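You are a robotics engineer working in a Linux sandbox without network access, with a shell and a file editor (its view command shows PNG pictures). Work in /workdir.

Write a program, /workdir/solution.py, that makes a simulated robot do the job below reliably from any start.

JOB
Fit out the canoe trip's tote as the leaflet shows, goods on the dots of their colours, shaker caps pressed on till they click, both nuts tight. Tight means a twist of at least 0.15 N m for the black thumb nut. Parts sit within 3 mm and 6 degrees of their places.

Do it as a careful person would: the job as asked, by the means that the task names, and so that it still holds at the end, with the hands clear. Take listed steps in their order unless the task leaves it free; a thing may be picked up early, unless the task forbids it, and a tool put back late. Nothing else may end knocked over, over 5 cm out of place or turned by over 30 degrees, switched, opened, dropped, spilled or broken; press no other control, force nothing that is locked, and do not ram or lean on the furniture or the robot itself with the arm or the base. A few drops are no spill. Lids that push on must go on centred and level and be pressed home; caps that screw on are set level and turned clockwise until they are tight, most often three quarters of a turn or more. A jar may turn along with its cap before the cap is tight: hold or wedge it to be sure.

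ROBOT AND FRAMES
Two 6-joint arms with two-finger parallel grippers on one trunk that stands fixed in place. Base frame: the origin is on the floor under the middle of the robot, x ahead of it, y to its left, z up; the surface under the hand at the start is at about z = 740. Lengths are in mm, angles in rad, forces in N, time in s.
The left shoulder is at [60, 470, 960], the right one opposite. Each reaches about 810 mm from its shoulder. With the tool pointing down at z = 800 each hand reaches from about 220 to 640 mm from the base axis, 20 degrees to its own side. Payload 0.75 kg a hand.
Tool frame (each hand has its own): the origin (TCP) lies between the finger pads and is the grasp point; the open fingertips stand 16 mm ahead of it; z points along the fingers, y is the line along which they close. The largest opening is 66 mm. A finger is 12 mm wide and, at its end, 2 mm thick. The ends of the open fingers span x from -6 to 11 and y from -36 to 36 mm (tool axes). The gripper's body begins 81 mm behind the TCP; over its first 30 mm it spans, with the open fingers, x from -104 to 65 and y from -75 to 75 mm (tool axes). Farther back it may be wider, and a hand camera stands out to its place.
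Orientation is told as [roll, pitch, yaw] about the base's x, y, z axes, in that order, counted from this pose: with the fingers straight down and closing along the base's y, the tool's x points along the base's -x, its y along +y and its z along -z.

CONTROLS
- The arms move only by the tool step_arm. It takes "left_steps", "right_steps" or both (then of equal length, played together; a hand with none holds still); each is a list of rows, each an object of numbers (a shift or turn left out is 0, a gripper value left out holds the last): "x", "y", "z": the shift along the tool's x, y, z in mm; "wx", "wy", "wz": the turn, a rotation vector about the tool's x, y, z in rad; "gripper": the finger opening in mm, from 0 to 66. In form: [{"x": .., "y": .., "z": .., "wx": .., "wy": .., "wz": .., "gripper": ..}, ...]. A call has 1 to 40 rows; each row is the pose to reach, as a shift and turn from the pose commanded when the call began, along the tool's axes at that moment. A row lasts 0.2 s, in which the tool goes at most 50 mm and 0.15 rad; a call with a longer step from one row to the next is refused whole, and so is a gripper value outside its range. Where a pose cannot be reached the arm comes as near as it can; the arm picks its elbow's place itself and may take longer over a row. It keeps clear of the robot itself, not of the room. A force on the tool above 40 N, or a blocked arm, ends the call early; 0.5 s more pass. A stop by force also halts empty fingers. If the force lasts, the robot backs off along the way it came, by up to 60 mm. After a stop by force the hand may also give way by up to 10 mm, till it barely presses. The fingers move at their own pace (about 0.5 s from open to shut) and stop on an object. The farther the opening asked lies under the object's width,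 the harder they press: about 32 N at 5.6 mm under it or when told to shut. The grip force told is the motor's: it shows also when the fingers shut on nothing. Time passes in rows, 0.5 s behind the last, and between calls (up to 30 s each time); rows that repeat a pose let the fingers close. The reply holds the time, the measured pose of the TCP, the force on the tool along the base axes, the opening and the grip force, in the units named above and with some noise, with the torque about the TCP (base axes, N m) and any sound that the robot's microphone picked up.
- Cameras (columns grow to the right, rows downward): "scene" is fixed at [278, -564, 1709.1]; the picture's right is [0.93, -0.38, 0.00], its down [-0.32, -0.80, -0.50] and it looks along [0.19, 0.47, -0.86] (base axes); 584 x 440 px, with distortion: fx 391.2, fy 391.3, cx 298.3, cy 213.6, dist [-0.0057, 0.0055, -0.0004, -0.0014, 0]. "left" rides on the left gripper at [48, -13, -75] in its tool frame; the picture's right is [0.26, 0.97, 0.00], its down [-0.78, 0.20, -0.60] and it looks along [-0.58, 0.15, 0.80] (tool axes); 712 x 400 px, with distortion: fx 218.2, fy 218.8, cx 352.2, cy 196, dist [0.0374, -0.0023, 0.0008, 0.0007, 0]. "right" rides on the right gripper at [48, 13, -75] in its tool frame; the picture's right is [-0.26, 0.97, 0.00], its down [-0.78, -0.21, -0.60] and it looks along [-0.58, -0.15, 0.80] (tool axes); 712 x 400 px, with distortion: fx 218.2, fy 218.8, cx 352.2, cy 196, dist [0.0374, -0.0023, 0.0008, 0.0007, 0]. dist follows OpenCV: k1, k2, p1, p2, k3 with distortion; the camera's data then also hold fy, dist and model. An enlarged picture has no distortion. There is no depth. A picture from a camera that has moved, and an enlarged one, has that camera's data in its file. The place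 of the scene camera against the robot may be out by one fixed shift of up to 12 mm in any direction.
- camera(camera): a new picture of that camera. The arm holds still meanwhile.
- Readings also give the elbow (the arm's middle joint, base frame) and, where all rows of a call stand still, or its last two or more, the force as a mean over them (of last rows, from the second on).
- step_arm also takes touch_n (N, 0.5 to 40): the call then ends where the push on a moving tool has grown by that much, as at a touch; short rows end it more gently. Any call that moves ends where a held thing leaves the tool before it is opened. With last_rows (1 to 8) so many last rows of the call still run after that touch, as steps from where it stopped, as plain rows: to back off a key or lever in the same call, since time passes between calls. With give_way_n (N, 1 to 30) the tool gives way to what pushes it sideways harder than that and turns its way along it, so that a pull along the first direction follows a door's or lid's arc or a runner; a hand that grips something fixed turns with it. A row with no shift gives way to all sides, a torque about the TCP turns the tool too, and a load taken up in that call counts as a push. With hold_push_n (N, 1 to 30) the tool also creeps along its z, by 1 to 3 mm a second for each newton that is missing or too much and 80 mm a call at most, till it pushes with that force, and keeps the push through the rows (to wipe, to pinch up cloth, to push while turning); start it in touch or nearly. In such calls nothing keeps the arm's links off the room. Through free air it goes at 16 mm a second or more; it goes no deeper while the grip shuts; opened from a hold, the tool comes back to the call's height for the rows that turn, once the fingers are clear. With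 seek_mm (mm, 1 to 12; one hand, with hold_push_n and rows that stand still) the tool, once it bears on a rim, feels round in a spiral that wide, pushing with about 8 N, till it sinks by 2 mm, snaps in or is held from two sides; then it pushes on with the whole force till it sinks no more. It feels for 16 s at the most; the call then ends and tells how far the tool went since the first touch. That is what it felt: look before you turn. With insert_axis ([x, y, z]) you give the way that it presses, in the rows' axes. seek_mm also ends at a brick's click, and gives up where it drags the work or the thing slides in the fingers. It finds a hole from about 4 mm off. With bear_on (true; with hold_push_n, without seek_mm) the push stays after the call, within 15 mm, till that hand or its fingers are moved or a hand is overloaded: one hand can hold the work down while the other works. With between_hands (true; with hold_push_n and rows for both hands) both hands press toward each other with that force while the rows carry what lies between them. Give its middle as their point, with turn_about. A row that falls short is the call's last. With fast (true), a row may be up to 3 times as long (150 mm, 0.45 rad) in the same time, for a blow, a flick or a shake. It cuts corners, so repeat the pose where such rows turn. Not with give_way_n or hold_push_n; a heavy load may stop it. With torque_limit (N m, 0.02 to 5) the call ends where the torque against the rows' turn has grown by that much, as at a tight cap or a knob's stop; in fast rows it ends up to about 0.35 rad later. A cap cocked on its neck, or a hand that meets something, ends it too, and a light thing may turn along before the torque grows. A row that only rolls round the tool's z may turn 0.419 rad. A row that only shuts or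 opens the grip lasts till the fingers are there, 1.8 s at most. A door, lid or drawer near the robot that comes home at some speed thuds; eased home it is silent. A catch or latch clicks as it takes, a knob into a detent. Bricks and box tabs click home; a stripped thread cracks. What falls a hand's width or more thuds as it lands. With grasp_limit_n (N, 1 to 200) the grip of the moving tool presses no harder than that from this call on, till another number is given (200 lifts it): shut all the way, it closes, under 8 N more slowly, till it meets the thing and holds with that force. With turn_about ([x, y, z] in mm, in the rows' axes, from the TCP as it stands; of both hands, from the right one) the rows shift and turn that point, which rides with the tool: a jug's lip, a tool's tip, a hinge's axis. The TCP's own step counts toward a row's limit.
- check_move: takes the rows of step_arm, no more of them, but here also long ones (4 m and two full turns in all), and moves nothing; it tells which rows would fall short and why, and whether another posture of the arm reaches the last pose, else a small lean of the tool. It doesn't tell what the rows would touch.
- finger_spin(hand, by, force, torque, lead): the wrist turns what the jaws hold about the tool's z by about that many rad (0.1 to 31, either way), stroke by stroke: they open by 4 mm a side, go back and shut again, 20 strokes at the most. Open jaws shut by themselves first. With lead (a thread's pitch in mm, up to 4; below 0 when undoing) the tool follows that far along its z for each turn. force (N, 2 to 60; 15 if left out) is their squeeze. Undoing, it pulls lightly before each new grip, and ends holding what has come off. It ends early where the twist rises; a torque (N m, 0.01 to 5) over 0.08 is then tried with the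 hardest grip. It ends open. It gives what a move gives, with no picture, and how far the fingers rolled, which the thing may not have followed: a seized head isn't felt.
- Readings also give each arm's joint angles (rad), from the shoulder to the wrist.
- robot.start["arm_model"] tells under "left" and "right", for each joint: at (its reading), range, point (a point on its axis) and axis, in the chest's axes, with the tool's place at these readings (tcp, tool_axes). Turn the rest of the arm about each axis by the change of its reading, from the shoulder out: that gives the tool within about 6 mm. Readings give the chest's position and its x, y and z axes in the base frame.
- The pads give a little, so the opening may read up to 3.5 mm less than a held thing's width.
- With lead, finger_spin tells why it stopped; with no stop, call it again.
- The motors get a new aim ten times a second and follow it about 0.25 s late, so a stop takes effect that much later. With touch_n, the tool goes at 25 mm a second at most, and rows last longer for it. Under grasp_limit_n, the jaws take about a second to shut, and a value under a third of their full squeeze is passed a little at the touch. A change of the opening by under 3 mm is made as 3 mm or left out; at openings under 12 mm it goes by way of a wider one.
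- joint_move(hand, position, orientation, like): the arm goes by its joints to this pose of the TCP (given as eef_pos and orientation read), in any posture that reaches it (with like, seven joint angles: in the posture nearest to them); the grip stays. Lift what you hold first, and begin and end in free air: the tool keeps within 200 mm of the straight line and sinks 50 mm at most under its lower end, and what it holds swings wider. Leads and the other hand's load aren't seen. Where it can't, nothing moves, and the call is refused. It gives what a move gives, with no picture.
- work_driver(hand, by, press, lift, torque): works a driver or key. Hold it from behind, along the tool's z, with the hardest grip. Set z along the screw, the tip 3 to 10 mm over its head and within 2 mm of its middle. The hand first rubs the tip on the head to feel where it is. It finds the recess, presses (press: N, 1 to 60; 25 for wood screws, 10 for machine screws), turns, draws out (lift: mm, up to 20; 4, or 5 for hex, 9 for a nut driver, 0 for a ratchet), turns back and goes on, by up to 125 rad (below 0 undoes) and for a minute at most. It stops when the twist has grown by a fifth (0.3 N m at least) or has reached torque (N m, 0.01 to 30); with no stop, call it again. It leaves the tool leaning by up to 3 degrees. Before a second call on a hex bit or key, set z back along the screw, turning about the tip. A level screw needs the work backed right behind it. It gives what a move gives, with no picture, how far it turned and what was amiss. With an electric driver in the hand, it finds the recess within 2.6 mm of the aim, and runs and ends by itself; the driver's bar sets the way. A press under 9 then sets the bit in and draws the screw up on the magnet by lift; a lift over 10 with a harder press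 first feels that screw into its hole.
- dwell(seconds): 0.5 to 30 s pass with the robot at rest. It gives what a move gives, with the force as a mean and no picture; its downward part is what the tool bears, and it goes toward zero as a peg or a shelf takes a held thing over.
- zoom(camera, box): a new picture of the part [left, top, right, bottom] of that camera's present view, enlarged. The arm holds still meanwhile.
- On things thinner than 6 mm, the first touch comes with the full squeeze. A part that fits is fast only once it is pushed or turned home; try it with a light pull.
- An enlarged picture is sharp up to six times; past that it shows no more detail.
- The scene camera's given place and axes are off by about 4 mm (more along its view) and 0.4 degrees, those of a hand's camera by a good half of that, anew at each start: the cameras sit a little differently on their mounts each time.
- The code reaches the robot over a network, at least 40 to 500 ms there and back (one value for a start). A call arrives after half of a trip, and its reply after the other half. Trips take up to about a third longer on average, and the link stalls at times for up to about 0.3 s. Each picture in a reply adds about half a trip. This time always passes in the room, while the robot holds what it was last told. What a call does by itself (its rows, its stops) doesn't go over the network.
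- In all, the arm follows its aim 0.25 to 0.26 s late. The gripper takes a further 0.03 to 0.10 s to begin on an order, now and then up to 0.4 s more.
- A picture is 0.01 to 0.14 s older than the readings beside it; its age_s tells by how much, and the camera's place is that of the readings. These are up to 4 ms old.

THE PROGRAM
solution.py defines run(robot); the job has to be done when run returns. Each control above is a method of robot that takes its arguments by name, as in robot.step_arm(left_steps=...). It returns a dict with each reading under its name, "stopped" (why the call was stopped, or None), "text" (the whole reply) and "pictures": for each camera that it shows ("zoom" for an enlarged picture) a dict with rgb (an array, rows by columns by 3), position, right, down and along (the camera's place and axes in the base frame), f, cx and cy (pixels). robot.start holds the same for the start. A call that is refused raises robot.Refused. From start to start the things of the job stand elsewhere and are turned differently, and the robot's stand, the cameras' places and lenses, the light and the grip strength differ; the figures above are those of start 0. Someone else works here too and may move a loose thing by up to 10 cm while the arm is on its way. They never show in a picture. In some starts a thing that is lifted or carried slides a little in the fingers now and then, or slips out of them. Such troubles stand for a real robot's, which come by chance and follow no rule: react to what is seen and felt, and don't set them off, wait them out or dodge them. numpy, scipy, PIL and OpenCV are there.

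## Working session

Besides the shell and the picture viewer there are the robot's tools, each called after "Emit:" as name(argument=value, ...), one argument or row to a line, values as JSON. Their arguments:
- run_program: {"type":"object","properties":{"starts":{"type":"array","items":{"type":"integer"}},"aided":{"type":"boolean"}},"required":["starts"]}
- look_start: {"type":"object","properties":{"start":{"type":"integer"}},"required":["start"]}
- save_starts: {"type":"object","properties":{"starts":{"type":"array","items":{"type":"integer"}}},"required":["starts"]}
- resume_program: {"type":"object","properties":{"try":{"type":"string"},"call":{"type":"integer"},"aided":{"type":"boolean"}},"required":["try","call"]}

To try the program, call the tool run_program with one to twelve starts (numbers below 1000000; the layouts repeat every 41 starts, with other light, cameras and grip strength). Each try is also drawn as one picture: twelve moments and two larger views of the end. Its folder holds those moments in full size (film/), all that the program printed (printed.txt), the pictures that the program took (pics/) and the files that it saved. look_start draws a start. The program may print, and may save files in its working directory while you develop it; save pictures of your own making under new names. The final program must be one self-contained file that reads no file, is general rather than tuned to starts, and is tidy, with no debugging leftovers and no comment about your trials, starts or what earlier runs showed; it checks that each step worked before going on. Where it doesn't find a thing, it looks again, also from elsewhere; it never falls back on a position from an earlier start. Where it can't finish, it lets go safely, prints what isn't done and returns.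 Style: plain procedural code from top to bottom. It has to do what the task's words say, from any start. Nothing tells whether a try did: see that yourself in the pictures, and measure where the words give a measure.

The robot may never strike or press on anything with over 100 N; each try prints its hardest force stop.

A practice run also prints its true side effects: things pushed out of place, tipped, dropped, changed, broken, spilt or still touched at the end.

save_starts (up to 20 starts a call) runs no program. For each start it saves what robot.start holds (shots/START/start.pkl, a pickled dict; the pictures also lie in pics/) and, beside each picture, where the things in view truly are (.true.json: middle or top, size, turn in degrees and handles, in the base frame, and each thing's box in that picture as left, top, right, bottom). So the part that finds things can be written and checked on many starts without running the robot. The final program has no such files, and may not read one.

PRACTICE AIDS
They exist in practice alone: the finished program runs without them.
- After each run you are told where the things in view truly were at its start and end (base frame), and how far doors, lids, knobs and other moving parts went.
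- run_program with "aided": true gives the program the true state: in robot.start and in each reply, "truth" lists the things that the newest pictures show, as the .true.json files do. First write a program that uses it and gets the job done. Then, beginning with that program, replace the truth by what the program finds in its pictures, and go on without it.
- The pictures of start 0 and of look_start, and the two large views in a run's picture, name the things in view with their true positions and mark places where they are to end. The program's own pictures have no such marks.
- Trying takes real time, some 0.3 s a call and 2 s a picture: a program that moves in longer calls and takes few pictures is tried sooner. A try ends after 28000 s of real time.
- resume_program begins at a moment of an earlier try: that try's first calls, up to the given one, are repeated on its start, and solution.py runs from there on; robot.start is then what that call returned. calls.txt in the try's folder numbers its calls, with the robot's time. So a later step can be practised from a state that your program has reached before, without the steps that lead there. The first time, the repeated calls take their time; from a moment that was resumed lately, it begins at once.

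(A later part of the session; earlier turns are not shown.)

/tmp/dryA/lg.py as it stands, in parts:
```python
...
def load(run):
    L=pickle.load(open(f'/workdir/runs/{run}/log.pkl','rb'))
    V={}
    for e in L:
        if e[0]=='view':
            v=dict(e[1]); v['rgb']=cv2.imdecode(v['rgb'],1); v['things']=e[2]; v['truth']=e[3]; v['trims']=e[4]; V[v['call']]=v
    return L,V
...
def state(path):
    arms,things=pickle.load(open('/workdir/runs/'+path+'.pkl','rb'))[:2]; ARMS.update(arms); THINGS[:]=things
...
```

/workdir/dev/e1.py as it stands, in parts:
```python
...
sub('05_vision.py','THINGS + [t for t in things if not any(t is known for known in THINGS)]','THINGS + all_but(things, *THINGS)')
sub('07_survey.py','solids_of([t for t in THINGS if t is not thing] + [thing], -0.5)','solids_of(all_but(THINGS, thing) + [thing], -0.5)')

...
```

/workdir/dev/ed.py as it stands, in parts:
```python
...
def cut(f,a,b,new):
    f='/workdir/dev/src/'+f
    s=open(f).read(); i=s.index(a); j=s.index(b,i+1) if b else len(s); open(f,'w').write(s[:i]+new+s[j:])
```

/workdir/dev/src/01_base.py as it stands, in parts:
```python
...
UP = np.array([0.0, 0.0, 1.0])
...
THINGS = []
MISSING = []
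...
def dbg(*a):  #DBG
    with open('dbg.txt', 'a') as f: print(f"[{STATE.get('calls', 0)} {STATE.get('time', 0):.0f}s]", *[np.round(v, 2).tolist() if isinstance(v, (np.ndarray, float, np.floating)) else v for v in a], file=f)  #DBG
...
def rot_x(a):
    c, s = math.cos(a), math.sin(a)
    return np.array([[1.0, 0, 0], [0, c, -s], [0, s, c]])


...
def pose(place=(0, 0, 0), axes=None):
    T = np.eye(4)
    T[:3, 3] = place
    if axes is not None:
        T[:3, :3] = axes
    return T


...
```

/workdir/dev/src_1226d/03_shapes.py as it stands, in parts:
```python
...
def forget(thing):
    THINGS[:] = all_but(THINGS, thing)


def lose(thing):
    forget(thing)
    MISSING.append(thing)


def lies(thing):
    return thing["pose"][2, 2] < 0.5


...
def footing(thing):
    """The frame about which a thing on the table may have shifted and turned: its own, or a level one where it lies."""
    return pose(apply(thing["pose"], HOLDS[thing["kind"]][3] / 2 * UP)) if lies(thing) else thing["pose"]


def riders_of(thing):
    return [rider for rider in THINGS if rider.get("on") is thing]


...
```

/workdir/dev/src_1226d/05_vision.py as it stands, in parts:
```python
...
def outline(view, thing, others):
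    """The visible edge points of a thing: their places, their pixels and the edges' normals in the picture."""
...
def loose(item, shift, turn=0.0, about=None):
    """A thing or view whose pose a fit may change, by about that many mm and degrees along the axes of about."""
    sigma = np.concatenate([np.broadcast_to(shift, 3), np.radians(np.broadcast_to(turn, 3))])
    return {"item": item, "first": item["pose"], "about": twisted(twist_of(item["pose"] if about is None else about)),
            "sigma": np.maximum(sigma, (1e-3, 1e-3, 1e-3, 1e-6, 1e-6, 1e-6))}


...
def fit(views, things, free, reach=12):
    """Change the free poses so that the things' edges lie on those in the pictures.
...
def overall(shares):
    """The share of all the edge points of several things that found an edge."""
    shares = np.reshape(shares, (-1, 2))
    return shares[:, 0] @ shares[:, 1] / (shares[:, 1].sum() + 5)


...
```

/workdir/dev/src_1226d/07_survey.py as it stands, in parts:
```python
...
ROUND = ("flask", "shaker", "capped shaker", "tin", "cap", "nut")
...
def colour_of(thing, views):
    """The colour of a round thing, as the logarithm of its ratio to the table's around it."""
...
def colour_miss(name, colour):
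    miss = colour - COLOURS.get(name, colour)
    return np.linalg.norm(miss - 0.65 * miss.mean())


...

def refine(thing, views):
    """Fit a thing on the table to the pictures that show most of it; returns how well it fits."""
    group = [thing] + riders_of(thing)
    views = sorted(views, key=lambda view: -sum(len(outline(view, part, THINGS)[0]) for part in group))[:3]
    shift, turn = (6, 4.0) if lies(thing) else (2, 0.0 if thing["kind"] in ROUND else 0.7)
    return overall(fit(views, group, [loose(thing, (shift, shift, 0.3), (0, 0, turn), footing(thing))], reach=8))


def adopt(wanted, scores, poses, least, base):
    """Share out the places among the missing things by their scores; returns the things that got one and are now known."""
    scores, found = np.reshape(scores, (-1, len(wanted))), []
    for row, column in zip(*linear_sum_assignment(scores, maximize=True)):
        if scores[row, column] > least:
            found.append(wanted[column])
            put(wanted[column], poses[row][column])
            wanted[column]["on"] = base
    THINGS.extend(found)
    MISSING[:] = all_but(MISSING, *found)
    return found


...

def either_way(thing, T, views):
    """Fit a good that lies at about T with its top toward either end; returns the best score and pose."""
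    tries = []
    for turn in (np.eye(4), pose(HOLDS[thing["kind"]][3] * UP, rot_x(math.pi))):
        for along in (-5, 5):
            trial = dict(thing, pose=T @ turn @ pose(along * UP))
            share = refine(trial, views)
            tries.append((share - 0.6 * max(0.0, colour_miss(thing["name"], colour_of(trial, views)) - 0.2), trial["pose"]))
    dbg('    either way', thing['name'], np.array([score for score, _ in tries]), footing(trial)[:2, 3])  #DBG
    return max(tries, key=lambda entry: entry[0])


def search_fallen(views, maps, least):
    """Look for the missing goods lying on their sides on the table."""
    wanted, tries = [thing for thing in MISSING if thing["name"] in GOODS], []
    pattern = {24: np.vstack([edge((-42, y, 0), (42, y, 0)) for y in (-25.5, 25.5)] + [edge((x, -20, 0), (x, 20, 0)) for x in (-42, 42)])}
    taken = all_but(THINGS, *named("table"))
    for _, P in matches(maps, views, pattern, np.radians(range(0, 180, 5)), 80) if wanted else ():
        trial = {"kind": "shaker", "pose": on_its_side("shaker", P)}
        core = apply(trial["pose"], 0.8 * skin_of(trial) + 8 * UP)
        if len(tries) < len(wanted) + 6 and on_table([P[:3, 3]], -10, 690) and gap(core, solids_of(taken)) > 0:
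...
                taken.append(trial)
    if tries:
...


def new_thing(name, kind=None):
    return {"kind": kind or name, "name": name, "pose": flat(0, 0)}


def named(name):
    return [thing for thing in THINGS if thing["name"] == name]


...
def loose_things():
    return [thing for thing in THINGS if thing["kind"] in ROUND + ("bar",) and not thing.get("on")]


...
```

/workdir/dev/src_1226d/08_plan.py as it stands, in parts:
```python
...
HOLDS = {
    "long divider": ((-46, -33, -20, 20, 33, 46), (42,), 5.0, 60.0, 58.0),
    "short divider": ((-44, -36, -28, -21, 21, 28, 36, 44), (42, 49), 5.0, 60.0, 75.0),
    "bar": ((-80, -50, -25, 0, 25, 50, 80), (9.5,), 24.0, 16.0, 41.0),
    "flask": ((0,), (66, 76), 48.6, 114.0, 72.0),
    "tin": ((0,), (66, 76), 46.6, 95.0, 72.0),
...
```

View /workdir/pics/a.png

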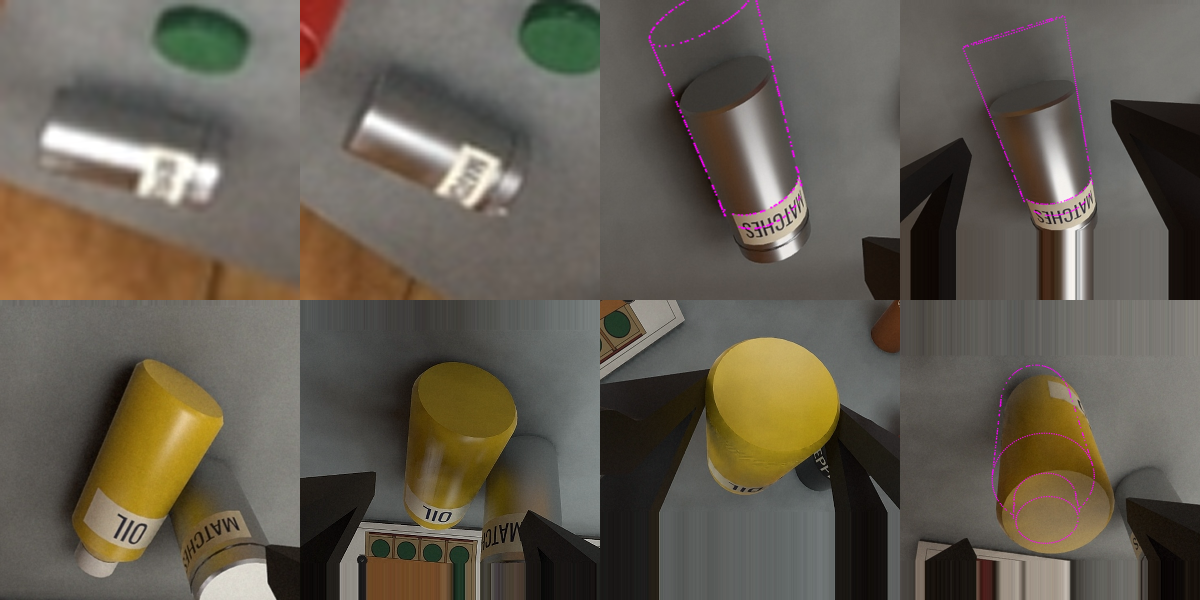

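```bash
cd /workdir/dev; python3 - <<'E'
from ed import *
cut('07_survey.py','def refine(','def adopt(','''def best_views(thing, views):
    group = [thing] + riders_of(thing)
    return sorted(views, key=lambda view: -sum(len(outline(view, part, THINGS)[0]) for part in group))[:3]


def refine(thing, views):
    """Fit a thing on the table to the pictures that show most of it; returns how well it fits."""
    shift, turn = (4, 3.0) if lies(thing) else (2, 0.0 if thing["kind"] in ROUND else 0.7)
    entry = loose(thing, (shift, shift, 0.3), (0, 0, turn), footing(thing))
    return overall(fit(best_views(thing, views), [thing] + riders_of(thing), [entry], reach=8))


''')
cut('07_survey.py','def either_way(','def search_fallen(','''def either_way(thing, T, views):
    """Fit a good that lies somewhere along the axis of T, with its top toward either end; returns the best score and pose."""
    trial, tries = dict(thing, pose=T), []
    views = best_views(trial, views)
    if refine(trial, views) < 0.25:
        return 0.0, T
    for start in (trial["pose"], trial["pose"] @ pose(HOLDS[thing["kind"]][3] * UP, rot_x(math.pi))):
        for along in range(-45, 46, 6):
            trial["pose"] = start @ pose(along * UP)
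            tries.append((refine(trial, views), trial["pose"]))
    share, trial["pose"] = max(tries, key=lambda entry: entry[0])
    dbg('    either way', thing['name'], share, 'other', max(s for s, P in tries if P[:3, 2] @ trial['pose'][:3, 2] < 0), footing(trial)[:2, 3], trial['pose'][:2, 2], colour_miss(thing["name"], colour_of(trial, views)))  #DBG
    return share - 0.6 * max(0.0, colour_miss(thing["name"], colour_of(trial, views)) - 0.2), trial["pose"]


''')
E
./build.sh ulib.py; cat > q31.py <<'E'
from lg import *
import time
for run,pk,name,lo,hi,near in (('047_start46','trouble465','match tin',417,462,464),('047_start53','trouble386','oil flask',306,353,355),('046_start16','trouble51','match tin',0,45,47)):
    L,V=load(run); state(run+'/'+pk); t=named(name)[0]; lose(t); t0=time.time()
    search_fallen([V[c] for c in V if lo<c<=hi],{},0.6); print('  ->',not MISSING,'%.0fs'%(time.time()-t0))
    forget(t); MISSING.clear(); either_way(t,t['pose'],[V[near]])
L,V=load('045_start16'); state('045_start16/trouble-1'); MISSING.append(new_thing('match tin','tin'))
for t in loose_things():
    if lies(t): lose(t)
ts=list(MISSING); search_fallen([V[c] for c in V if c<=42],{},0.6); print(MISSING)
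for n,c in (('chili shaker',44),('salt shaker',61),('match tin',77),('pepper shaker',129)):
    t=named(n)[0]; forget(t); either_way(t,t['pose'],[V[c]])
E
python3 q31.py
```

```text
2478 ../solution.py
    either way match tin 0.3 other 0.22 [235.49, 630.89] [0.01, 1.0] 0.24
  -> False 4s
    either way match tin 0.68 other 0.53 [672.18, -427.92] [0.94, 0.34] 0.11
    either way oil flask 0.71 other 0.5 [595.48, -24.27] [0.96, -0.28] 0.3
  -> True 4s
    either way oil flask 0.72 other 0.44 [594.15, -23.14] [0.96, -0.27] 0.38
    either way match tin 0.64 other 0.52 [226.15, 3.31] [-0.54, -0.84] 0.17
  -> True 4s
    either way match tin 0.7 other 0.59 [226.7, 4.25] [-0.54, -0.84] 0.1
    either way match tin 0.6 other 0.52 [465.79, -285.26] [-0.89, -0.46] 0.54
    either way salt shaker 0.77 other 0.59 [461.67, -287.71] [0.89, 0.46] 0.94
    either way pepper shaker 0.77 other 0.59 [461.67, -287.71] [0.89, 0.46] 0.89
    either way chili shaker 0.77 other 0.59 [461.67, -287.71] [0.89, 0.46] 0.22
    either way match tin 0.56 other 0.51 [413.98, -226.85] [0.39, -0.92] 0.39
    either way salt shaker 0.77 other 0.7 [412.42, -221.71] [-0.41, 0.91] 0.19
    either way pepper shaker 0.77 other 0.7 [412.42, -221.71] [-0.41, 0.91] 0.79
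    either way chili shaker 0.77 other 0.7 [412.42, -221.71] [-0.41, 0.91] 0.9
    either way match tin 0.67 other 0.55 [225.84, 3.05] [-0.54, -0.84] 0.16
    either way salt shaker 0.56 other 0.55 [228.12, 8.21] [-0.55, -0.83] 0.05
    either way pepper shaker 0.56 other 0.55 [228.12, 8.21] [-0.55, -0.83] 0.57
    either way chili shaker 0.56 other 0.55 [228.12, 8.21] [-0.55, -0.83] 0.72
    either way match tin 0.61 other 0.56 [595.58, -504.19] [-0.94, -0.34] 0.13
    either way salt shaker 0.76 other 0.76 [582.8, -509.57] [-0.94, -0.34] 0.48
    either way pepper shaker 0.76 other 0.76 [582.8, -509.57] [-0.94, -0.34] 0.12
    either way chili shaker 0.76 other 0.76 [582.8, -509.57] [-0.94, -0.34] 0.66
[]
    either way chili shaker 0.76 other 0.52 [461.13, -288.19] [0.88, 0.47] 0.22
    either way salt shaker 0.64 other 0.54 [412.83, -223.07] [-0.41, 0.91] 0.19
    either way match tin 0.58 other 0.54 [226.46, 4.42] [-0.54, -0.84] 0.1
    either way pepper shaker 0.66 other 0.61 [583.16, -509.09] [-0.94, -0.34] 0.18
```

```bash
cd /workdir/dev; ls; wc -l src/*; cat src/07_survey.py
```

```text
build.sh
cal1.py
cal2.py
d.sh
dry.py
dry2.py
dry3.py
e1.py
e2.py
e3.py
e4.py
e5.py
e6.py
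e7.py
ed.py
flaskviews.pkl
geo.py
kfit.py
kin.py
lay.py
lg.py
lib0.py
lint.py
meas1.py
meas2.py
mont.py
mv0.py
mv1.py
plt.py
pnp.py
q1.py
q2.py
q20.py
q21.py
q22.py
q23.py
q24.py
q25.py
q26.py
q27.py
q28.py
q29.py
q3.py
q30.py
q31.py
q4.py
q5.py
q6.py
q7.py
q8.py
q9.py
src
src_0226a
src_1226b
src_1226c
src_1226d
sv1.py
sv2.py
sv3.py
t1.py
t2.py
t3.py
t4.py
t5.py
t6.py
t7.py
t8.py
u1.py
u2.py
u3.py
u30.py
u31.py
u32.py
u4.py
u40.py
u41.py
u5.py
u50.py
u51.py
u6.py
ulib.py
   201 src/01_base.py
   184 src/02_motion.py
   244 src/03_shapes.py
   159 src/04_travel.py
   226 src/05_vision.py
   174 src/06_calib.py
   259 src/07_survey.py
   168 src/08_plan.py
   268 src/09_handle.py
   269 src/10_arrange.py
   286 src/11_steps.py
  2438 total
# ---------------------------------------------------------------- finding the loose things

SURVEY = (((250, 430), (280, 460), 0.0), ((330, 330), (470, 600), 0.9), ((330, 440), (470, 450), 0.0),
          ((410, 400), (690, 430), 0.0), ((370, 470), (480, 240), -1.1), ((390, 200), (700, 130), -0.1),
          ((340, 170), (500, 130), 0.0), ((330, 130), (390, -20), -0.9), ((260, 240), (390, 220), 0.0), ((270, 140), (290, 130), 0.0))


def survey_views(attempt):
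    """Pictures of the whole table from both hands; each attempt looks from other places."""
    views = []
    for hand in HANDS:
        s = SIDE[hand]
        for (ex, ey), (x, y), yaw in SURVEY:
            eye = np.array([ex, s * ey, 1160.0]) + 60 * min(attempt, 1) * heading(s * (2.1 * attempt - 0.5))
            T = lookout(hand, (x, s * y, TABLE), eye, s * yaw)
            q = joints_for(hand, T)
            if q is not None:
                sweep(hand, [q], 40.0)
                views.append(snap(hand, apply(T, [(x, y, 350) for x in (-70, 150) for y in (-300, 300)])))
            else: dbg('survey pose out of reach', hand, ex, ey)  #DBG
        park(hand)
    return views


CELL = 2.0
CORNER = (170.0, -760.0)
CELLS = (350, 760)
ROUND = ("flask", "shaker", "capped shaker", "tin", "cap", "nut")
YAWS = {"table": (2, 0.25), "leaflet": (20, 1), "tote": (60, 1.5), "rack": (15, 1), "bar": (90, 1.5),
        **{kind: (0, 1) for kind in ROUND}}
COLOURS = {
    "oil flask": (0.17, 0.02, -0.80), "syrup flask": (0.11, -0.39, -0.92), "soap flask": (-0.63, -0.31, -0.02),
    "match tin": (-0.34, -0.34, -0.35), "salt shaker": (0.04, 0.01, -0.02), "pepper shaker": (-0.96, -0.99, -1.0),
    "cinnamon shaker": (-0.28, -0.71, -1.02), "chili shaker": (-0.15, -0.94, -1.02),
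    "cap": (-0.70, -0.20, -0.52), "nut": (-0.75, -0.78, -0.75),
}
PATTERNS = {
    "table": {0: SHAPES["table"]["edges"]},
    "leaflet": {0: edge((0, -212, 0), (0, 212, 0)), 84: edge((48.5, -202, 0), (48.5, 202, 0))},
    "tote": {52: np.vstack([edge((-x, -y, 0), (x, -y, 0), (x, y, 0), (-x, y, 0), (-x, -y, 0)) for x, y in ((139.5, 73.5), (129.5, 63.5))])},
    "long divider": {60: np.vstack([edge((-134, y, 0), (134, y, 0)) for y in (-2.5, 2.5)])},
    "short divider": {60: np.vstack([edge((-68, y, 0), (68, y, 0)) for y in (-2.5, 2.5)])},
    "bar": {14: np.vstack([edge((-134, y, 0), (134, y, 0)) for y in (-11, 11)]
                          + [ring(x, 0, 0, r) for x in (-STUD_X, STUD_X) for r in (13, 13, 4, 4)])},
    "nut": {14: np.vstack([ring(0, 0, 0, 13.5), ring(0, 0, 0, 3.5)])},
    "cap": {14: ring(0, 0, 0, 23.2)},
    "shaker": {74: ring(0, 0, 0, 23.9), 84: ring(0, 0, 0, 18)},
    "flask": {88: ring(0, 0, 0, 24.3), 114: ring(0, 0, 0, 13.7)},
    "capped shaker": {89: ring(0, 0, 0, 23.2)},
    "tin": {95: ring(0, 0, 0, 22.6)},
}


def edge_map(views, z):
    """Where the views agree on an edge in the plane z over the table, as twice its angle in a complex number."""
    total, count = 0, 0.7
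    for view in views:
        image, seen = plan_view(view, TABLE + z, CORNER, CELLS, CELL)
        slope = (cv2.Sobel(image, -1, 1, 0) + 1j * cv2.Sobel(image, -1, 0, 1)) / 8
        doubled = (slope ** 2).sum(2)
        seen = cv2.erode(seen.astype(np.uint8), np.ones((3, 3)))
        total, count = total + seen * doubled / (np.abs(doubled) + 3.0 ** 2), count + seen
    return (total / count).astype(np.complex64)


def pattern_of(thing):
    if thing["kind"] != "rack":
        return PATTERNS[thing["kind"]]
    seats = [(inverse(thing["pose"]) @ rider["pose"], PATTERNS[rider["kind"]][60]) for rider in riders_of(thing)]
    return {68: np.vstack([rows + (*seat[:2, 3], 0, 0, 0, 0) for seat, rows in seats])}


def matches(maps, views, pattern, yaws, count):
    """The best few level poses for a thing, by how well its pattern of edges lies on the maps."""
    best, turn = -1.0, 0.0
    for yaw in yaws:
        score = 0.0
        for z, rows in pattern.items():
            if z not in maps:
                maps[z] = edge_map(views, z)
            points, along = rows[:, :3] @ rot_z(yaw).T / CELL, rows[:, 3:] @ rot_z(yaw).T
            half = np.abs(points[:, :2]).max(0).astype(int) + 2
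            doubled = -(along[:, 0] + 1j * along[:, 1]) ** 2 / len(rows) / len(pattern)
            for part in (np.real, np.imag):
                kernel = np.zeros(2 * half[::-1] + 1, np.float32)
                np.add.at(kernel, tuple((np.rint(points[:, :2]).astype(int) + half).T[::-1]), part(doubled))
                score = score + cv2.filter2D(part(maps[z]).copy(), -1, kernel, borderType=cv2.BORDER_CONSTANT)
        best, turn = np.maximum(best, score), np.where(score > best, yaw, turn)
    peaks = np.argwhere(best == cv2.dilate(best, np.ones((15, 15))))
    peaks = peaks[np.argsort(-best[tuple(peaks.T)])[:count]]
    return [(best[j, i], flat(CORNER[0] + CELL * i, CORNER[1] + CELL * j, turn[j, i])) for j, i in peaks]


def colour_of(thing, views):
    """The colour of a round thing, as the logarithm of its ratio to the table's around it."""
    heights, radius = {"nut": ((14.4,), 9), "cap": ((14,), 15), "flask": ((25, 45, 93), 24)}.get(thing["kind"], ((15, 30, 42), 23.9))
    turns = np.arange(24) * math.pi / 12
    points = apply(thing["pose"], [(*((20 if z == 93 else radius) * heading(a))[:2], z) for z in heights for a in turns])
    around = apply(flat(*footing(thing)[:2, 3]), [r * heading(a) for r in (45, 70, 95) for a in turns])
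    solids, ratios = solids_of(all_but(THINGS, thing) + [thing], -0.5), []
    for view in views:
        colours = []
        for places in (points, around):
            pixels = project(view, places)
            keep = in_frame(view, pixels) & ~hidden(places, view["pose"][:3, 3], solids) & ~covered(view, places)
            colours.append(2 * np.log(sampled(toned(view), pixels[keep][None])[0] + 8) if keep.sum() > 5 else None)
        if colours[0] is not None and colours[1] is not None:
            ratios.extend(colours[0] - np.median(colours[1], axis=0))
    return np.median(ratios, axis=0) if ratios else np.full(3, 9.0)


def colour_miss(name, colour):
    miss = colour - COLOURS.get(name, colour)
    return np.linalg.norm(miss - 0.65 * miss.mean())


def has_room(thing, T):
    """Whether the thing at T would rest on the table or on something known, and be clear of all else."""
    for table in named("table"):
        x, y, _ = apply(inverse(table["pose"]) @ T, (0, 0, 0))
        if x < (300 if thing["kind"] == "leaflet" else 5) or abs(y) > 645:
            return False
    solids = solids_of(all_but(THINGS, thing, *named("table"), *riders_of(thing)))
    return (gap(apply(T, 0.8 * skin_of(thing) + UP), solids) > 0
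            and (T[2, 3] < TABLE + 1 or gap(apply(T, [-2 * UP]), solids) < 0))


def best_views(thing, views):
    group = [thing] + riders_of(thing)
    return sorted(views, key=lambda view: -sum(len(outline(view, part, THINGS)[0]) for part in group))[:3]


def refine(thing, views):
    """Fit a thing on the table to the pictures that show most of it; returns how well it fits."""
    shift, turn = (4, 3.0) if lies(thing) else (2, 0.0 if thing["kind"] in ROUND else 0.7)
    entry = loose(thing, (shift, shift, 0.3), (0, 0, turn), footing(thing))
    return overall(fit(best_views(thing, views), [thing] + riders_of(thing), [entry], reach=8))


def adopt(wanted, scores, poses, least, base):
    """Share out the places among the missing things by their scores; returns the things that got one and are now known."""
    scores, found = np.reshape(scores, (-1, len(wanted))), []
    for row, column in zip(*linear_sum_assignment(scores, maximize=True)):
        if scores[row, column] > least:
            found.append(wanted[column])
            put(wanted[column], poses[row][column])
            wanted[column]["on"] = base
    THINGS.extend(found)
    MISSING[:] = all_but(MISSING, *found)
    return found


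def search(kind, views, maps, least, floor):
    """Look for the missing things of one kind at that height over the table."""
    wanted, scores, poses = [thing for thing in MISSING if thing["kind"] == kind], [], []
    most, step = YAWS[kind]
    yaws = yaw_of(wanted[0]["pose"]) + np.radians(np.arange(-most, most + step / 2, step))
    pattern = {z + floor: rows for z, rows in pattern_of(wanted[0]).items()}
    for score, T in matches(maps, views, pattern, yaws, len(wanted) + 24):
        T = shifted(T, floor * UP)
        if score <= least or len(poses) >= len(wanted) + 2 or kind != "table" and not has_room(wanted[0], T):
            continue
        trial, misses = {"kind": kind, "pose": T}, [0.0] * len(wanted)
        if kind in ROUND and refine(trial, views) < 0.3:
            continue
        if kind in ROUND and not floor:
            colour = colour_of(trial, views)
            misses = [colour_miss(thing["name"], colour) for thing in wanted]
        scores.append([score - 0.6 * max(0.0, miss - 0.15) for miss in misses])
        poses.append([T] * len(wanted))
    dbg('    search', kind, floor, np.array([max(row) for row in scores]))  #DBG
    for thing in adopt(wanted, scores, poses, least, named("tote")[0] if floor else None):
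        refine(thing, views)


def either_way(thing, T, views):
    """Fit a good that lies somewhere along the axis of T, with its top toward either end; returns the best score and pose."""
    trial, tries = dict(thing, pose=T), []
    views = best_views(trial, views)
    if refine(trial, views) < 0.25:
        return 0.0, T
    for start in (trial["pose"], trial["pose"] @ pose(HOLDS[thing["kind"]][3] * UP, rot_x(math.pi))):
        for along in range(-45, 46, 6):
            trial["pose"] = start @ pose(along * UP)
            tries.append((refine(trial, views), trial["pose"]))
    share, trial["pose"] = max(tries, key=lambda entry: entry[0])
    dbg('    either way', thing['name'], share, 'other', max(s for s, P in tries if P[:3, 2] @ trial['pose'][:3, 2] < 0), footing(trial)[:2, 3], trial['pose'][:2, 2], colour_miss(thing["name"], colour_of(trial, views)))  #DBG
    return share - 0.6 * max(0.0, colour_miss(thing["name"], colour_of(trial, views)) - 0.2), trial["pose"]


def search_fallen(views, maps, least):
    """Look for the missing goods lying on their sides on the table."""
    wanted, tries = [thing for thing in MISSING if thing["name"] in GOODS], []
    pattern = {24: np.vstack([edge((-42, y, 0), (42, y, 0)) for y in (-25.5, 25.5)] + [edge((x, -20, 0), (x, 20, 0)) for x in (-42, 42)])}
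    taken = all_but(THINGS, *named("table"))
    for _, P in matches(maps, views, pattern, np.radians(range(0, 180, 5)), 80) if wanted else ():
        trial = {"kind": "shaker", "pose": on_its_side("shaker", P)}
        core = apply(trial["pose"], 0.8 * skin_of(trial) + 8 * UP)
        if len(tries) < len(wanted) + 6 and on_table([P[:3, 3]], -10, 690) and gap(core, solids_of(taken)) > 0:
            tries.append([either_way(thing, on_its_side(thing["kind"], P), views) for thing in wanted])
            if max(score for score, _ in tries[-1]) > least:
                taken.append(trial)
    if tries:
        adopt(wanted, [[score for score, _ in row] for row in tries], [[T for _, T in row] for row in tries], least, None)


def new_thing(name, kind=None):
    return {"kind": kind or name, "name": name, "pose": flat(0, 0)}


def named(name):
    return [thing for thing in THINGS if thing["name"] == name]


def survey(views):
    """Find the missing things on the table or in the tote, with more pictures from elsewhere while some don't show."""
    for attempt in range(3):
        views, maps = views + (survey_views(attempt) if attempt else []), {}
        for least in (0.52, 0.36):
            for kind in YAWS:
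                floors = [0.0]
                if kind in ROUND and named("tote") and riders_of(named("tote")[0]):
                    floors += {round(P[2, 3] - TABLE) for P in perches()} if kind in ("cap", "nut") else [FLOOR]
                for floor in floors:
                    if any(thing["kind"] == kind for thing in MISSING):
                        search(kind, views, maps, least, floor)
            if any("in hand" in thing for thing in THINGS + MISSING):
                search_fallen(views, maps, least + 0.08)
        if not MISSING:
            return
    raise Trouble("not to be found: " + ", ".join(thing["name"] for thing in MISSING))


def find_all():
    """Find everything that the job needs, and what stands around it."""
    rack = new_thing("rack")
    for y in RACK_ROWS:
        THINGS.append(dict(new_thing("short divider" if y else "long divider"), on=rack, pose=flat(0, y, z=TABLE + 8)))
    MISSING.extend([new_thing("table"), new_thing("leaflet"), rack, new_thing("bar")])
    MISSING.extend(new_thing(name, kind) for name, (kind, *_) in GOODS.items())
    MISSING.extend(new_thing(name) for name in ["cap"] * 4 + ["nut"] * 2)
    survey(survey_views(0))


def loose_things():
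    return [thing for thing in THINGS if thing["kind"] in ROUND + ("bar",) and not thing.get("on")]


def find_again():
    """Find anew all that stands loose on the table, or has left the fingers."""
    views = survey_views(0)
    for thing in loose_things():
        lose(thing)
    for thing in named("tote") + named("rack"):
        if (thing["kind"] == "tote" or riders_of(thing)) and refine(thing, views) < 0.4:
            lose(thing)
    survey(views)
```

```bash
cd /workdir/dev; cat q31.py; cat u51.py; cat ulib.py; cat lg.py
```

```text
from lg import *
import time
for run,pk,name,lo,hi,near in (('047_start46','trouble465','match tin',417,462,464),('047_start53','trouble386','oil flask',306,353,355),('046_start16','trouble51','match tin',0,45,47)):
    L,V=load(run); state(run+'/'+pk); t=named(name)[0]; lose(t); t0=time.time()
    search_fallen([V[c] for c in V if lo<c<=hi],{},0.6); print('  ->',not MISSING,'%.0fs'%(time.time()-t0))
    forget(t); MISSING.clear(); either_way(t,t['pose'],[V[near]])
L,V=load('045_start16'); state('045_start16/trouble-1'); MISSING.append(new_thing('match tin','tin'))
for t in loose_things():
    if lies(t): lose(t)
ts=list(MISSING); search_fallen([V[c] for c in V if c<=42],{},0.6); print(MISSING)
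for n,c in (('chili shaker',44),('salt shaker',61),('match tin',77),('pepper shaker',129)):
    t=named(n)[0]; forget(t); either_way(t,t['pose'],[V[c]])

def go():
    first = [True]
    def step():
        if first: first.clear(); raise Trouble('test')
    carry_out(step, ())
    go_on(8, 9)
def run(robot): test(robot,'/workdir/runs/043_start16/trouble380.pkl', go)


def restore(robot, path):
    wake(robot)
    arms, things = pickle.load(open(path, 'rb'))[:2]
    for h in HANDS:
        for k in ('trim', 'stand', 'bias', 'looks', 'held'): ARMS[h][k] = arms[h][k]
    THINGS[:] = things
    STATE['calls'] = -1
    note(robot.start)
    for h in HANDS:
        restart(h)
        if np.abs(arms[h]['q'] - ARMS[h]['q']).max() < 0.01: ARMS[h].update(aim=arms[h]['aim'], slack=arms[h]['slack'])
        else: dbg('state differs', h)


def keep(name):
    pickle.dump((ARMS, THINGS, STATE['calls']), open(name + '.pkl', 'wb')); dbg('KEEP', name)


def test(robot, path, fn):
    restore(robot, path)
    try: fn()
    except Exception: dbg(traceback.format_exc()[-900:])
    finally: pickle.dump(LOG, open('log.pkl', 'wb'))


def go_on(first, last=99):
    for k, (name, step, arguments) in enumerate(steps()):
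        if first <= k <= last:
            keep(f'k{k}'); carry_out(step, arguments)
    keep('end')
    free_hands()


whole_run = run
def run(robot):
    try: whole_run(robot)
    except Exception: dbg(traceback.format_exc()[-900:]); print('CRASH')
    finally: pickle.dump(LOG, open('log.pkl', 'wb'))
"""offline helpers for logs"""
import sys,pickle,os,numpy as np,cv2
sys.path.insert(0,'/workdir')
import solution as S
from solution import *
S.dbg=lambda *a: print(*[np.round(v,2).tolist() if isinstance(v,(np.ndarray,float,np.floating)) else v for v in a])
def load(run):
    L=pickle.load(open(f'/workdir/runs/{run}/log.pkl','rb'))
    V={}
    for e in L:
        if e[0]=='view':
            v=dict(e[1]); v['rgb']=cv2.imdecode(v['rgb'],1); v['things']=e[2]; v['truth']=e[3]; v['trims']=e[4]; V[v['call']]=v
    return L,V
def use(v):
    for h in HANDS: ARMS[h]={'trim':v['trims'][h],'stand':true_stand(h,v['trims'][h])}
    THINGS[:]=v['things']
def save(imgs,name='a',cols=2,scale=1.0):
    imgs=[cv2.resize(i,None,fx=scale,fy=scale,interpolation=cv2.INTER_AREA if scale<1 else cv2.INTER_CUBIC) for i in imgs]
    h=max(i.shape[0] for i in imgs); w=max(i.shape[1] for i in imgs)
    rows=-(-len(imgs)//cols); out=np.zeros((rows*h,cols*w,3),np.uint8)
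    for k,i in enumerate(imgs):
        if i.ndim==2: i=np.dstack([i]*3)
        out[k//cols*h:k//cols*h+i.shape[0],k%cols*w:k%cols*w+i.shape[1]]=np.clip(i,0,255)
    cv2.imwrite(f'/workdir/pics/{name}.png',out[...,::-1])
def lifted(v): return (np.sqrt(v['rgb']/255.)*255).astype(np.uint8)
def overlay(v,things,others=None,lift=False,col=(255,0,255)):
    im=lifted(v) if lift else v['rgb'].copy()
    for t in things:
        _,px,_=outline(v,t,things if others is None else others)
        for p in px: cv2.circle(im,(int(round(p[0]*8)),int(round(p[1]*8))),5,col,-1,cv2.LINE_AA,3)
    cv2.putText(im,str(v['call']),(5,20),0,0.6,(255,255,0),2)
    return im
def rect(v,T,o,a,b,ra,rb,k=4,step=10,lift=True,label=''):
    """image on the plane o + s*a + t*b (frame T); s to the right, t upward"""
    s,t=np.meshgrid(np.arange(ra[0],ra[1],1/k),np.arange(rb[1],rb[0],-1/k))
    P=np.array(o,float)+s[...,None]*np.array(a,float)+t[...,None]*np.array(b,float)
    im=cv2.remap(lifted(v) if lift else v['rgb'],project(v,apply(T,P)).astype(np.float32),None,cv2.INTER_CUBIC)
    ov=im.copy()
    for x in range(int(np.ceil(ra[0]/step))*step,int(ra[1]),step):
        c=int(round((x-ra[0])*k)); cv2.line(ov,(c,0),(c,im.shape[0]),(0,255,255) if x else (255,0,0),1)
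    for y in range(int(np.ceil(rb[0]/step))*step,int(rb[1]),step):
        r=int(round((rb[1]-y)*k)); cv2.line(ov,(0,r),(im.shape[1],r),(0,255,255) if y else (255,0,0),1)
    im=cv2.addWeighted(im,0.7,ov,0.3,0)
    every=step*(1 if step*k>=36 else 2)
    for x in range(int(np.ceil(ra[0]/every))*every,int(ra[1]),every): cv2.putText(im,str(x),(int((x-ra[0])*k)-8,12),0,0.35,(255,255,255),1)
    for y in range(int(np.ceil(rb[0]/every))*every,int(rb[1]),every): cv2.putText(im,str(y),(1,int((rb[1]-y)*k)+4),0,0.35,(255,255,255),1)
    cv2.putText(im,str(v['call'])+label,(30,30),0,0.5,(255,255,0),1)
    return im
def survey_of(run):
    L,V=load(run); vs=[V[c] for c in [e for e in L if e[0]=='survey'][0][1]]; use(vs[-1]); return L,vs
def truth_of(s):
    import json,glob
    d={}
    for f in glob.glob(f'/workdir/shots/{s}/pics/*.true.json'):
        e=json.load(open(f)); e=e if isinstance(e,list) else e.get('things',e)
        for t in e: d[(t['name'],tuple(t['centre']))]=t
    return list(d.values())
def mosaic(vs,z=740,cell=2.5):
    corner=(150,-750); size=(int(800/cell),int(1500/cell))
    st=[]
    for v in vs:
        im,seen=plan_view(v,z,corner,size,cell); im[~seen]=np.nan; st.append(im)
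    st=np.array(st); m=np.nan_to_num(np.nanmedian(st,0)); n=(~np.isnan(st[...,0])).sum(0)
    return m.transpose(1,0,2)[::-1,::-1].copy(),n.T[::-1,::-1]
def jac(hand,q):
    T=forward(hand,q); J=[]
    for j in range(6):
        U=forward(hand,q+1e-5*np.eye(6)[j]); J.append(np.r_[(U[:3,3]-T[:3,3])/1e3,turn_of(pose(axes=U[:3,:3]@T[:3,:3].T))]/1e-5)
    return np.array(J).T
def enter(v):
    """state as it was at a view"""
    use(v); th=[dict(t) for t in v['things']]; THINGS[:]=th
    for t in th:
        if t.get('on') is not None: t['on']=named(t['on']['name'])[0]
    for h in HANDS: ARMS[h].update(held=None,width=66.,q=parking(h))
    ARMS[v['hand']].update(q=v['q'],width=v['width'])
def held_of(v):
    return min((t for t in THINGS if 'in hand' in t),key=lambda t:np.linalg.norm((v['tool']@t['in hand'])[:3,3]-t['pose'][:3,3]))
def state(path):
    arms,things=pickle.load(open('/workdir/runs/'+path+'.pkl','rb'))[:2]; ARMS.update(arms); THINGS[:]=things
def plot(extra=(),name='a'):
    im=np.full((750,1400,3),255,np.uint8); px=lambda p:(int(700-p[1]),int(900-p[0]))
    for t in [{'kind':'base','pose':np.eye(4)}]+THINGS+list(extra):
        for c in SHAPES[t['kind']]['corners']:
            h=cv2.convexHull(np.array([px(p) for p in apply(t['pose'],c)])); cv2.polylines(im,[h],True,t.get('col',(0,0,0)),1)
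        if 'name' in t: cv2.putText(im,t['name'][:6],px(t['pose'][:3,3]),0,0.4,(0,0,255),1)
    for h in HANDS: cv2.circle(im,px(SHOULDER[h]),585,(0,160,0),1)
    save([im],name,1,0.7)
```

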